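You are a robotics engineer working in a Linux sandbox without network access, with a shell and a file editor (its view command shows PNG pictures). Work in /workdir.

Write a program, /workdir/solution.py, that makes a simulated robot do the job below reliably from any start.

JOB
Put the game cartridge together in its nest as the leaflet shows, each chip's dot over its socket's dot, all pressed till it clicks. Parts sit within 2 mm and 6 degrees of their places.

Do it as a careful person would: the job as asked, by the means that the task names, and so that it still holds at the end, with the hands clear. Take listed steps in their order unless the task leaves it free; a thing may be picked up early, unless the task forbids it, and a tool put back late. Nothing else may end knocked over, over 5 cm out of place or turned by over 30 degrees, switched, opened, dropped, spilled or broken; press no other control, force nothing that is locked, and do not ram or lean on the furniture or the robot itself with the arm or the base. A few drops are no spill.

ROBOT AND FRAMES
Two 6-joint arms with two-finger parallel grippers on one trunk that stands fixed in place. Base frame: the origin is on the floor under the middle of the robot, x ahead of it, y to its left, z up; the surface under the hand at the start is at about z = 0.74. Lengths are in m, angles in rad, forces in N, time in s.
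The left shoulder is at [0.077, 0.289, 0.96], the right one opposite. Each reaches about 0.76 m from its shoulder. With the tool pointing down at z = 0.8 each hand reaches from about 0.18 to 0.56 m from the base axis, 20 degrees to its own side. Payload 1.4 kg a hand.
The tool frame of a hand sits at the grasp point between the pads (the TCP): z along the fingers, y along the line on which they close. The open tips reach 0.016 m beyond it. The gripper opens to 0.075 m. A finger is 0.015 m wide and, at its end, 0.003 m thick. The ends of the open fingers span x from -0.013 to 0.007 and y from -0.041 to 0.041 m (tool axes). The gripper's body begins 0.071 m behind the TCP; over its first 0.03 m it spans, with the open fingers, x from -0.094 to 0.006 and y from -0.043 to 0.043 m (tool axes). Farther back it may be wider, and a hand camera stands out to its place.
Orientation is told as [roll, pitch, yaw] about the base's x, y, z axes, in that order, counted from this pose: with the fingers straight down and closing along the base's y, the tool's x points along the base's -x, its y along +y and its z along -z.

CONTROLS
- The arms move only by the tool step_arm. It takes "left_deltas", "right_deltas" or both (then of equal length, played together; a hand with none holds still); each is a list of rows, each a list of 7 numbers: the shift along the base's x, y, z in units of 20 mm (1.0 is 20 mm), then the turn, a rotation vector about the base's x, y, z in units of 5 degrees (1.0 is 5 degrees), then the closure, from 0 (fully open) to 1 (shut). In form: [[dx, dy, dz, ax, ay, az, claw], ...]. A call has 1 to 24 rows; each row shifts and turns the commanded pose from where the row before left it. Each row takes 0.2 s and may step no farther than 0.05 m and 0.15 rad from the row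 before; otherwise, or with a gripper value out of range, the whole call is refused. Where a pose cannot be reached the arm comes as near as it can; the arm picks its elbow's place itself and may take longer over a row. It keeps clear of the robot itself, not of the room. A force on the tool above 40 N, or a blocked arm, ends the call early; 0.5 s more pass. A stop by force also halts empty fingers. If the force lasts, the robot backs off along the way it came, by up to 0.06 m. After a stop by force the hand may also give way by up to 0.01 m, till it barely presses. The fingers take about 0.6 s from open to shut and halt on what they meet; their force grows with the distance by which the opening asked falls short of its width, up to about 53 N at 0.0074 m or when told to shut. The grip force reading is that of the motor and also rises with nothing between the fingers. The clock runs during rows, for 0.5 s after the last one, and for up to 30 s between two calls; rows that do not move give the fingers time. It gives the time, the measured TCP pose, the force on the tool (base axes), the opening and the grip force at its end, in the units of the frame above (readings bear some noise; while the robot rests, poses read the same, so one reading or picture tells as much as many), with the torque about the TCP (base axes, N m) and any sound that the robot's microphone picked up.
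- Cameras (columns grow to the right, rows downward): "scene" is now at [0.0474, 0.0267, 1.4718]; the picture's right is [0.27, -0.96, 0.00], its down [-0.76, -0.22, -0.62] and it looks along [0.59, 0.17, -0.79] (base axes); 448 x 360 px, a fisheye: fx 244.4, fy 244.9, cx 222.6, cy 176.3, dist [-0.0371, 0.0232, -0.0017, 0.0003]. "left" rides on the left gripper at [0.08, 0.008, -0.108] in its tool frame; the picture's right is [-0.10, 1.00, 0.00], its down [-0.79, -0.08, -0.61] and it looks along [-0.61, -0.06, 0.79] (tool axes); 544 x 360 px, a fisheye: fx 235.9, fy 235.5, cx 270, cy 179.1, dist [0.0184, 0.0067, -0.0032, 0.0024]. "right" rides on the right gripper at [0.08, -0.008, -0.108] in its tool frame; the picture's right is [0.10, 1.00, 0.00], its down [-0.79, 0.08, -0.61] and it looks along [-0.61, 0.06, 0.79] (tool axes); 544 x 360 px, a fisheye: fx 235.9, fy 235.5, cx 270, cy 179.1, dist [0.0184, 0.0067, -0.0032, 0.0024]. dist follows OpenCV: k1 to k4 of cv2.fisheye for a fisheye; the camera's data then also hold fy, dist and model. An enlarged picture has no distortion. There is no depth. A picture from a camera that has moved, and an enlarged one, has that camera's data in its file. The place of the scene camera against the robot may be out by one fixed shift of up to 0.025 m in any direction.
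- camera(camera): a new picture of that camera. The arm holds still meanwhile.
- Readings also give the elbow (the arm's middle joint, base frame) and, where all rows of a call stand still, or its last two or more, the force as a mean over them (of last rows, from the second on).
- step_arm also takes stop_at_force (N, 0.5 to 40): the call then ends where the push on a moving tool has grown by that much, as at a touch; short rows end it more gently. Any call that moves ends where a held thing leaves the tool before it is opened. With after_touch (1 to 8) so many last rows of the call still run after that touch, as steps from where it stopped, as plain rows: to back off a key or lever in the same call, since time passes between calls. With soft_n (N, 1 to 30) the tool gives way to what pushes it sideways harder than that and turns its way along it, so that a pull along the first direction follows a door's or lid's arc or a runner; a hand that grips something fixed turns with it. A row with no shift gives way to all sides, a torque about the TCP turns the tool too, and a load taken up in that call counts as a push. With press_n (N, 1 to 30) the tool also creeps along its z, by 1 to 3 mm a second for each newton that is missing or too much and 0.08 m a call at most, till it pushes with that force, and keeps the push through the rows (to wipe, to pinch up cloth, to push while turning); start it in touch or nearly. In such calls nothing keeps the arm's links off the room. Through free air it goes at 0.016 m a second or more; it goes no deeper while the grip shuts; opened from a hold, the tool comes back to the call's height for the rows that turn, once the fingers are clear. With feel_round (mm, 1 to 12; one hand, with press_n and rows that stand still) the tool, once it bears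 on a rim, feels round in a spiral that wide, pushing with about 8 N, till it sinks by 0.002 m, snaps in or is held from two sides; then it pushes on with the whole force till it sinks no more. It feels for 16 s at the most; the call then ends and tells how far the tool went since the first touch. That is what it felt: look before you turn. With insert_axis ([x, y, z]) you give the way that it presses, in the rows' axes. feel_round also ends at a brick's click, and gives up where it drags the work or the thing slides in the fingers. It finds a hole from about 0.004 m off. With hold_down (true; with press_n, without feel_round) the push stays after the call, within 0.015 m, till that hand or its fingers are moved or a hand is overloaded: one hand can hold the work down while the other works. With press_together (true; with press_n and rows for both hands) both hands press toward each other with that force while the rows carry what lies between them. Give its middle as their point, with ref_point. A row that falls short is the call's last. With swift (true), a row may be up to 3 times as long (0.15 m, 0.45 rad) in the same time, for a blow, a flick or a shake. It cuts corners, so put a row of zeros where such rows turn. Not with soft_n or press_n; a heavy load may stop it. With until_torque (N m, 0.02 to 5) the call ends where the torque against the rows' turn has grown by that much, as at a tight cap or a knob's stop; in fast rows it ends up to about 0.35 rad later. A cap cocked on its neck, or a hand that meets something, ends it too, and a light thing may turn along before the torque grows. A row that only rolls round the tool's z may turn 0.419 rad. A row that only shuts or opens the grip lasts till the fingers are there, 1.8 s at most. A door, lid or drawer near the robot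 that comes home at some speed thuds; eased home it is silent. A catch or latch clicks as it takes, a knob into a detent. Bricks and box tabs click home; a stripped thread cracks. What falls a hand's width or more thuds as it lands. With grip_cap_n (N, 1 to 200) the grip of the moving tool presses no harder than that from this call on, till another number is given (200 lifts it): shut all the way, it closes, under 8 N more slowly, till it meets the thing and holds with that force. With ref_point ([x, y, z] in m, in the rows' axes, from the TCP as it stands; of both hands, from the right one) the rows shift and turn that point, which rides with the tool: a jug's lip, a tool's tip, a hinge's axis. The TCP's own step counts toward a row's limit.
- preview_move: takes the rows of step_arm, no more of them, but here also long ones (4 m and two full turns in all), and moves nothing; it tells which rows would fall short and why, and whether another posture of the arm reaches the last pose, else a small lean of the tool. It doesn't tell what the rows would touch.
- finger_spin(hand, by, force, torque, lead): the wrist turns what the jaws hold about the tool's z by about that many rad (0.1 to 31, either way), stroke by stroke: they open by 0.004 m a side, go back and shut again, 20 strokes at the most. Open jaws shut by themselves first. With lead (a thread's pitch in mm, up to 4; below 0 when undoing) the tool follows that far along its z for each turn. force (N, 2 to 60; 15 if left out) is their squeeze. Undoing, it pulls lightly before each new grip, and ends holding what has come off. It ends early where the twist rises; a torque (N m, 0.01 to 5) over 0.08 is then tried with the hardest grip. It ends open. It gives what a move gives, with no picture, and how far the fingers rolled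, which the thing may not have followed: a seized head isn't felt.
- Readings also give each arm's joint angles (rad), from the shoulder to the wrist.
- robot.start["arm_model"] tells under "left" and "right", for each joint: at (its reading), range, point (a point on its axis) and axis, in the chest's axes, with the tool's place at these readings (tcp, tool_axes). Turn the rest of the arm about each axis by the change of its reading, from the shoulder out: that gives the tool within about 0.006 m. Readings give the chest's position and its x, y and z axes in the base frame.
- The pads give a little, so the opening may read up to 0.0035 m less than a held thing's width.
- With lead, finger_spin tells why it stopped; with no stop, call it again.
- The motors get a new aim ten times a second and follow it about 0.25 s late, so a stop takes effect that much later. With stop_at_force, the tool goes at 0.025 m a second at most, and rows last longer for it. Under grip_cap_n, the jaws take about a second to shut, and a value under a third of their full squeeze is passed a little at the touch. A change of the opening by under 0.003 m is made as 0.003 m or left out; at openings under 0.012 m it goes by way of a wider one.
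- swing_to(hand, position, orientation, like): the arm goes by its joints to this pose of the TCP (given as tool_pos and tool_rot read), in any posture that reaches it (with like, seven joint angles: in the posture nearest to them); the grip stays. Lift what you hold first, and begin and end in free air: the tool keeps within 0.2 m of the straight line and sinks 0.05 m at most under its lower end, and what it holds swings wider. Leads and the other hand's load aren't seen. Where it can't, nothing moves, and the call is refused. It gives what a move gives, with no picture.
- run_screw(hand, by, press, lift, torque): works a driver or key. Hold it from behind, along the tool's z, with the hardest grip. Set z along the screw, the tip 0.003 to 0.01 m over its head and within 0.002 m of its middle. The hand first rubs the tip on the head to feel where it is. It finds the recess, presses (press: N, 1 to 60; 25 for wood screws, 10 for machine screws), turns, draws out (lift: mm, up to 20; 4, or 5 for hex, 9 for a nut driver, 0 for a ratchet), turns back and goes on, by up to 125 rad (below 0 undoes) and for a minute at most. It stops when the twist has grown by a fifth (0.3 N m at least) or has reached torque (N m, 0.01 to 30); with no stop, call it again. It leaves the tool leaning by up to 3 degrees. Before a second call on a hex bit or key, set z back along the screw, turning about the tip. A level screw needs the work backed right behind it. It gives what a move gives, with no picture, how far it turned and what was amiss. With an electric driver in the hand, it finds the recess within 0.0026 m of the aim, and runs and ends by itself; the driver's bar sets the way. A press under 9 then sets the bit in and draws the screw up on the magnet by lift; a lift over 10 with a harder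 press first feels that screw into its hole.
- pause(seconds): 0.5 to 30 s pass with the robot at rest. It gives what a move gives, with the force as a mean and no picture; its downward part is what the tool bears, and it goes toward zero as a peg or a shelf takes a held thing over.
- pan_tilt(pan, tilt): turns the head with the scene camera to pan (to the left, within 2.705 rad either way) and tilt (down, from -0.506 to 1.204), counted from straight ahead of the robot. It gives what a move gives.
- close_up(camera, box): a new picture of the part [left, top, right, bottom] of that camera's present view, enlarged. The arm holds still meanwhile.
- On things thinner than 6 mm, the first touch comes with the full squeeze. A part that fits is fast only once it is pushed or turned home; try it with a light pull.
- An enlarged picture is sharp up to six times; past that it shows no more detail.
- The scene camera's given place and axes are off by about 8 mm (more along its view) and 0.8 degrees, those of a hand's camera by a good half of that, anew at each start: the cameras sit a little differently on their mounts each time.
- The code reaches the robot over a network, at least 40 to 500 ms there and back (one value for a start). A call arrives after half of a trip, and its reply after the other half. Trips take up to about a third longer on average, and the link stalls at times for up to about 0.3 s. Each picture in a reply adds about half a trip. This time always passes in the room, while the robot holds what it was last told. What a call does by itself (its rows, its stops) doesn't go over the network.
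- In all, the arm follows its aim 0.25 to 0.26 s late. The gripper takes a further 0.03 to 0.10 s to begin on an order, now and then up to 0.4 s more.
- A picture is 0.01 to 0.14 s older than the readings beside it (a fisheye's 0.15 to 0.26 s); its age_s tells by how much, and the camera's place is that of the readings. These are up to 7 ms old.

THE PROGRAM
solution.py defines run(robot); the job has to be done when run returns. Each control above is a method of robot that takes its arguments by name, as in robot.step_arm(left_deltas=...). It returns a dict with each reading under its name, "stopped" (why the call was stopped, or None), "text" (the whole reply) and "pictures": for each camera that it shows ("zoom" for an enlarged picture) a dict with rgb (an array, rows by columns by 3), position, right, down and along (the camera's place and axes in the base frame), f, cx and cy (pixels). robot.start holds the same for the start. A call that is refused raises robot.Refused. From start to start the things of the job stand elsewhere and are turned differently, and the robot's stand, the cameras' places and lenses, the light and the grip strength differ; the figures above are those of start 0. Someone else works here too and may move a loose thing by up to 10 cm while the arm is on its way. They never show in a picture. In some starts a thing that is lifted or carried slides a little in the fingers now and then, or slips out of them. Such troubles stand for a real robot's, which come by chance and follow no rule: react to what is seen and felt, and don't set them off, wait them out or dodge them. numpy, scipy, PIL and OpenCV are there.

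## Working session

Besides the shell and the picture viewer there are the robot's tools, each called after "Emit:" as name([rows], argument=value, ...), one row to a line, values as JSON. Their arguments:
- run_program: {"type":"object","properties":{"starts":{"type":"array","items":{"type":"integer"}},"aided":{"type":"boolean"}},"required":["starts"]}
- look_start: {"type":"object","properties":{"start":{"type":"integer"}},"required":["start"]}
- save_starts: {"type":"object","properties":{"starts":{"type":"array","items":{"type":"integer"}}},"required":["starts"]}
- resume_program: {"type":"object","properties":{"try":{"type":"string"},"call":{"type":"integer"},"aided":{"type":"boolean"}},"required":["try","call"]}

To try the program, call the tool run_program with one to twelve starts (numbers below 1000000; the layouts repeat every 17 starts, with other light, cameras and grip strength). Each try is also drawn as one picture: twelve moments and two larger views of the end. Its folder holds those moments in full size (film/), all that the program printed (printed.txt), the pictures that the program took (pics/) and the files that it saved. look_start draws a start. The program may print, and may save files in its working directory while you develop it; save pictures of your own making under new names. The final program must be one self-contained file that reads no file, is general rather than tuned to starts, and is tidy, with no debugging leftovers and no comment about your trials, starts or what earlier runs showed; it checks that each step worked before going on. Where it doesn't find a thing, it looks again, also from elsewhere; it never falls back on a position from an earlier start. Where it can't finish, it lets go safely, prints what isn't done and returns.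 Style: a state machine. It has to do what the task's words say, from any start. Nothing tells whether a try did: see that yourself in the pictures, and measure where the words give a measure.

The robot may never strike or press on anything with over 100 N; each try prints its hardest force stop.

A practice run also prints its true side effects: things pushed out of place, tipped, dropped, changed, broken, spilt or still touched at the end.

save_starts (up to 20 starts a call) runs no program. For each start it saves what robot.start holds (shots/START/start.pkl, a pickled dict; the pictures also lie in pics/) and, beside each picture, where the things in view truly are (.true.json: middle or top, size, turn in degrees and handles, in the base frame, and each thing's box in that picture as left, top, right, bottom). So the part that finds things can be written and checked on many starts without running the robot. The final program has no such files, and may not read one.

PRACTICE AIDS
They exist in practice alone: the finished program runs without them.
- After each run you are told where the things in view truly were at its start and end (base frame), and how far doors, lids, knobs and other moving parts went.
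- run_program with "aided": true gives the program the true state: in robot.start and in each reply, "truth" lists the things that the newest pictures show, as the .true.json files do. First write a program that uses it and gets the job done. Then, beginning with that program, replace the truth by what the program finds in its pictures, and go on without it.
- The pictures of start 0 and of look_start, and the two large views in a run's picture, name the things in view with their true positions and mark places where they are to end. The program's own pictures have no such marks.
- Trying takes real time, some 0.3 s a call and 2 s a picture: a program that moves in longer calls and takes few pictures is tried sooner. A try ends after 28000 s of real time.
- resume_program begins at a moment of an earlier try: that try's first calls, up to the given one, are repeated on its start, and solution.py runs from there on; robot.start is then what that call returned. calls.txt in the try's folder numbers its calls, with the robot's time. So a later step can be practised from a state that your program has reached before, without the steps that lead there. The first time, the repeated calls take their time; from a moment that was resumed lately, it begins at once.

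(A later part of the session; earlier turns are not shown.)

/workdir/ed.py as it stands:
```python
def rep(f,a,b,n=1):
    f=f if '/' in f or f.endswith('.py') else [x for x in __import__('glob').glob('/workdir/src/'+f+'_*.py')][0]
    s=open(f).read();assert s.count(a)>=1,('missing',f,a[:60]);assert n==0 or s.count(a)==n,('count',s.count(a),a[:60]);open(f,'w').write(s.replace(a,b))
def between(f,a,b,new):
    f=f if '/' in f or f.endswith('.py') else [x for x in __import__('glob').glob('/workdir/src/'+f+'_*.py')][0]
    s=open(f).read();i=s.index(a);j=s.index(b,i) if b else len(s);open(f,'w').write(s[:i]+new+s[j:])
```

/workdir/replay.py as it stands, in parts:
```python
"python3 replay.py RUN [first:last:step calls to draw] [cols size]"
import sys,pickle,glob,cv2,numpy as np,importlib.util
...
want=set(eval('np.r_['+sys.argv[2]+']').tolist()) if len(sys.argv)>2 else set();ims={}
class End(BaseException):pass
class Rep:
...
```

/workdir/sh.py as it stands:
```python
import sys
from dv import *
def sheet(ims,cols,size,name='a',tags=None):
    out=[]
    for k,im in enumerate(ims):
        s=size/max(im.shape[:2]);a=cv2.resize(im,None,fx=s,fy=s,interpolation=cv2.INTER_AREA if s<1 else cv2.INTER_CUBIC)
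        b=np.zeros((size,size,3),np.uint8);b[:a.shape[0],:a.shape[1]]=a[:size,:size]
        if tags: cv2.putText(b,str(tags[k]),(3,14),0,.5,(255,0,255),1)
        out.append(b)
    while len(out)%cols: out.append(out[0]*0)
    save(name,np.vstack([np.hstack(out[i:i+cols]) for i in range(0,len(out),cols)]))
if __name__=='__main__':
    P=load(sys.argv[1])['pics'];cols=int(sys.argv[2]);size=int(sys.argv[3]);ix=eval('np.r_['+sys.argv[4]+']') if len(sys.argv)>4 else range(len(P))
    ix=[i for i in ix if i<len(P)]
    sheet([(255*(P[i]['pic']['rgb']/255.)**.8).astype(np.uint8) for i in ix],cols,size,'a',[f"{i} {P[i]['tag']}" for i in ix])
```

View /workdir/v/a.png

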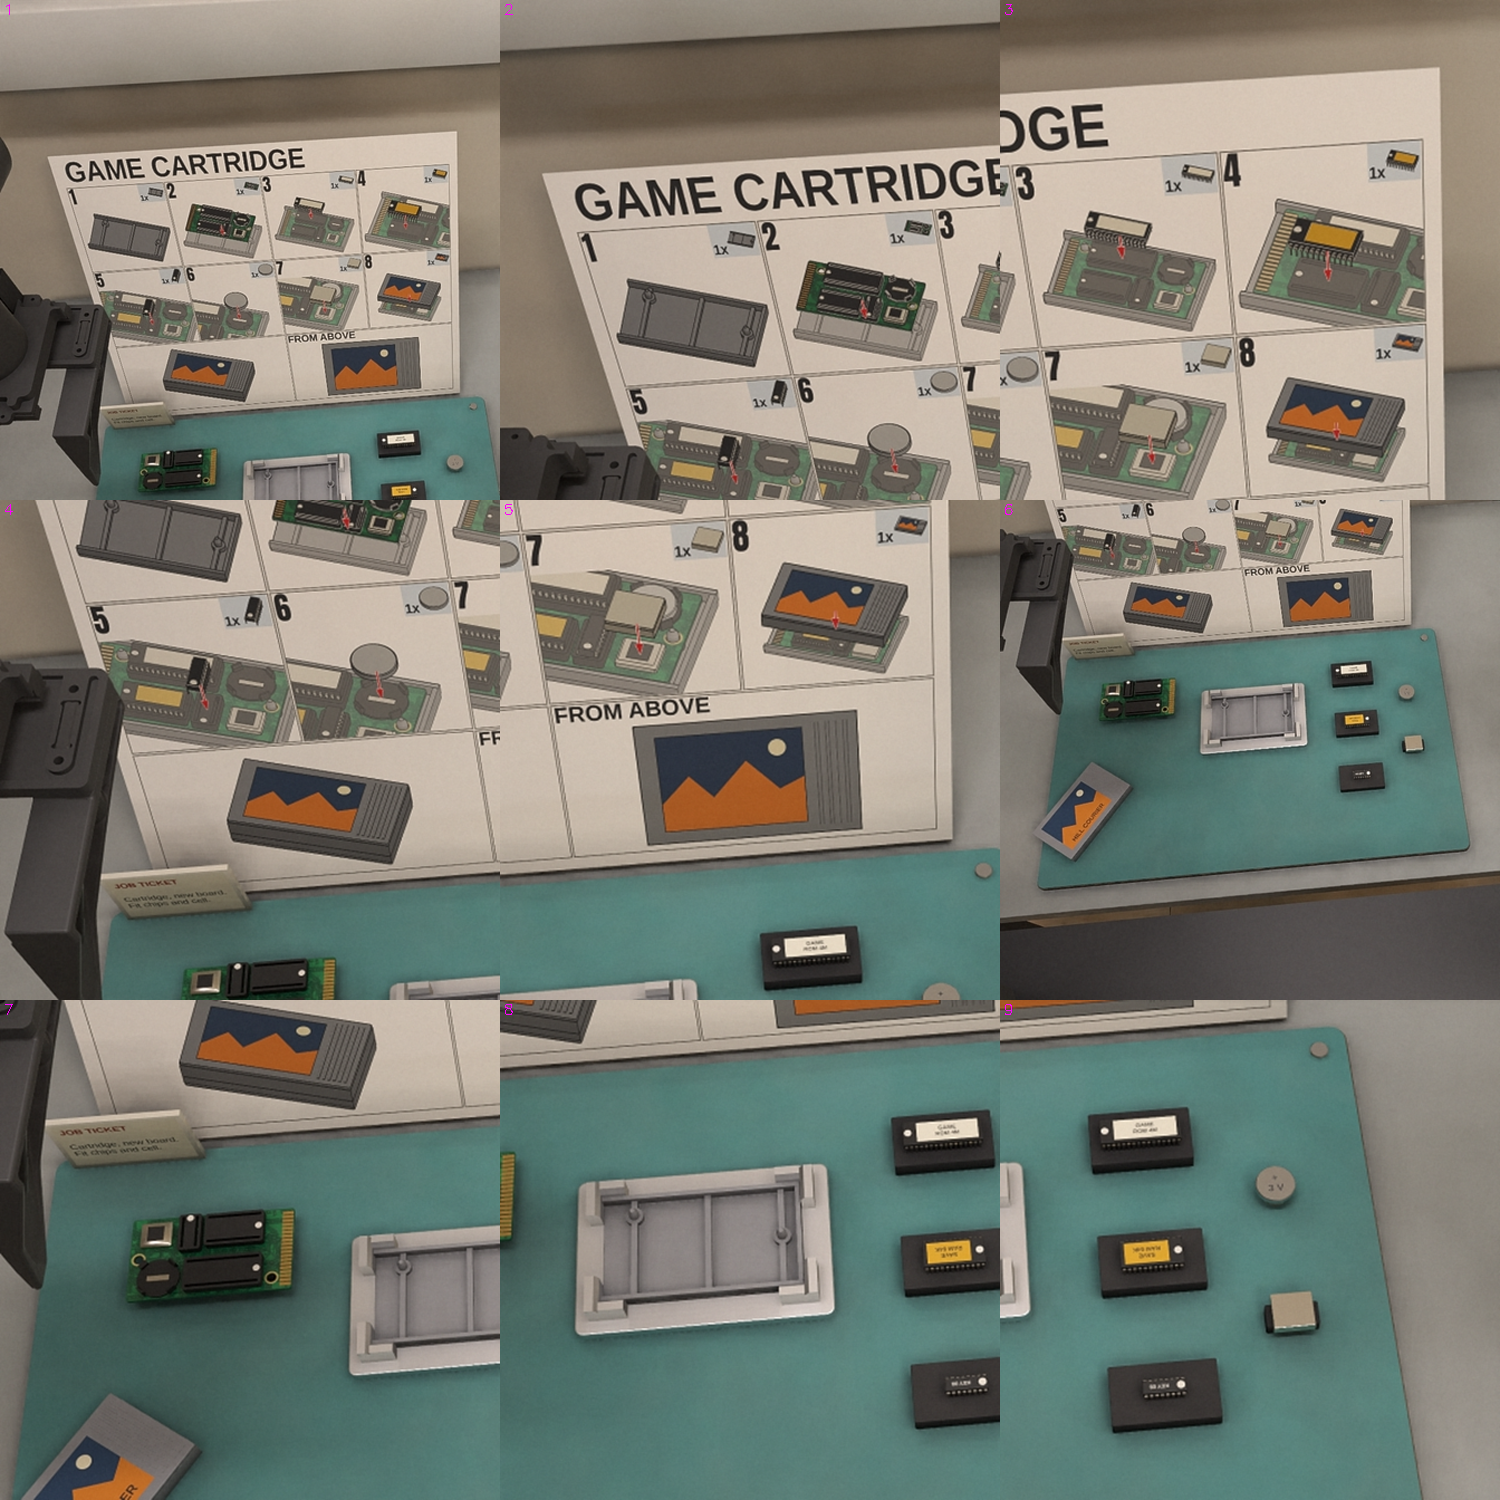

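```bash
cd /workdir; ls runs/009_start0/pics | grep png | tr '\n' ' '; du -sh runs/009_start0; tail -3 /tmp/o.txt | cut -c1-200; grep -c . /tmp/o.txt
```

```text
000_left.png 000_right.png 000_scene.png 005_zoom.png 006_zoom.png 007_zoom.png 008_zoom.png 011_zoom.png 012_zoom.png 017_zoom.png 018_zoom.png 022_zoom.png 025_zoom.png 027_zoom.png 029_zoom.png 033_zoom.png 035_zoom.png 038_zoom.png 040_zoom.png 045_zoom.png 049_zoom.png 051_zoom.png 053_zoom.png 056_zoom.png 058_zoom.png 060_zoom.png 063_zoom.png 068_zoom.png 070_zoom.png 072_zoom.png 075_zoom.png 077_zoom.png 079_zoom.png 081_zoom.png 084_zoom.png 087_zoom.png 093_zoom.png 096_zoom.png 098_zoom.png 100_zoom.png 102_zoom.png 105_zoom.png 107_zoom.png 109_zoom.png 111_zoom.png 114_zoom.png 116_zoom.png 119_zoom.png 122_zoom.png 124_zoom.png 126_zoom.png 128_zoom.png 130_zoom.png 133_zoom.png 135_zoom.png 137_zoom.png 139_zoom.png 141_zoom.png 146_zoom.png 148_zoom.png 152_zoom.png 154_zoom.png 156_zoom.png 158_zoom.png 161_zoom.png 163_zoom.png 168_zoom.png 170_zoom.png 172_zoom.png 174_zoom.png 176_zoom.png 178_zoom.png 181_zoom.png 183_zoom.png 185_zoom.png 187_zoom.png 189_zoom.png 194_zoom.png 197_zoom.png 199_zoom.png 201_zoom.png 203_zoom.png 206_zoom.png 208_zoom.png 210_zoom.png 213_zoom.png 216_zoom.png 218_zoom.png 220_zoom.png 222_zoom.png 224_zoom.png 226_zoom.png 228_zoom.png 230_zoom.png 232_zoom.png 235_zoom.png 237_zoom.png 239_zoom.png 241_zoom.png 243_zoom.png 245_zoom.png 250_zoom.png 253_zoom.png 255_zoom.png 257_zoom.png 259_zoom.png 262_zoom.png 264_zoom.png 266_zoom.png 44M	runs/009_start0
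    r=dict(r);r['pictures']={c:{**p,'rgb':cv2.imread(f'runs/{run}/pics/{s.k:03d}_{c}.png')[...,::-1].copy()} for c,p in r['pictures'].items()}
                                          ~~~~~~~~~~~~~~~~~~~~~~~~~~~~~~~~~~~~~~~~~~~~~~~~^^^^^^^^^^
TypeError: 'NoneType' object is not subscriptable
28
```

```bash
cd /workdir; python3 - <<'E'
from ed import *
rep('replay.py',"""cv2.imread(f'runs/{run}/pics/{s.k:03d}_{c}.png')""","cv2.imread(FILES.pop(0))")
rep('replay.py',"class End","FILES=sorted(glob.glob(f'runs/{run}/pics/*_zoom.png'),key=lambda f:int(f.split('/')[-1].split('_')[0]))\nclass End")
E
python3 replay.py 009_start0 24,33,108,120,124,126,178,180,201,219,230,232 4 480 > /tmp/o.txt 2>&1; tail -3 /tmp/o.txt
```

```text
[230 243s] steer [-0.55 -0.13  0.45  0.2   0.08  0.15] 0.85
[232 245s]   reg q 0.91 126 [-0.05 -0.03 -0.19  0.08  0.06 -0.06] sd [ nan  2.7 11.5]
[232 245s] closed 18.9 26.1 0.9 [-0.04 -0.01  0.1  -0.04 -0.89 -0.01] grip [ 0.79  0.19 -0.78 -0.07  0.81 -0.2 ] -0.11
```

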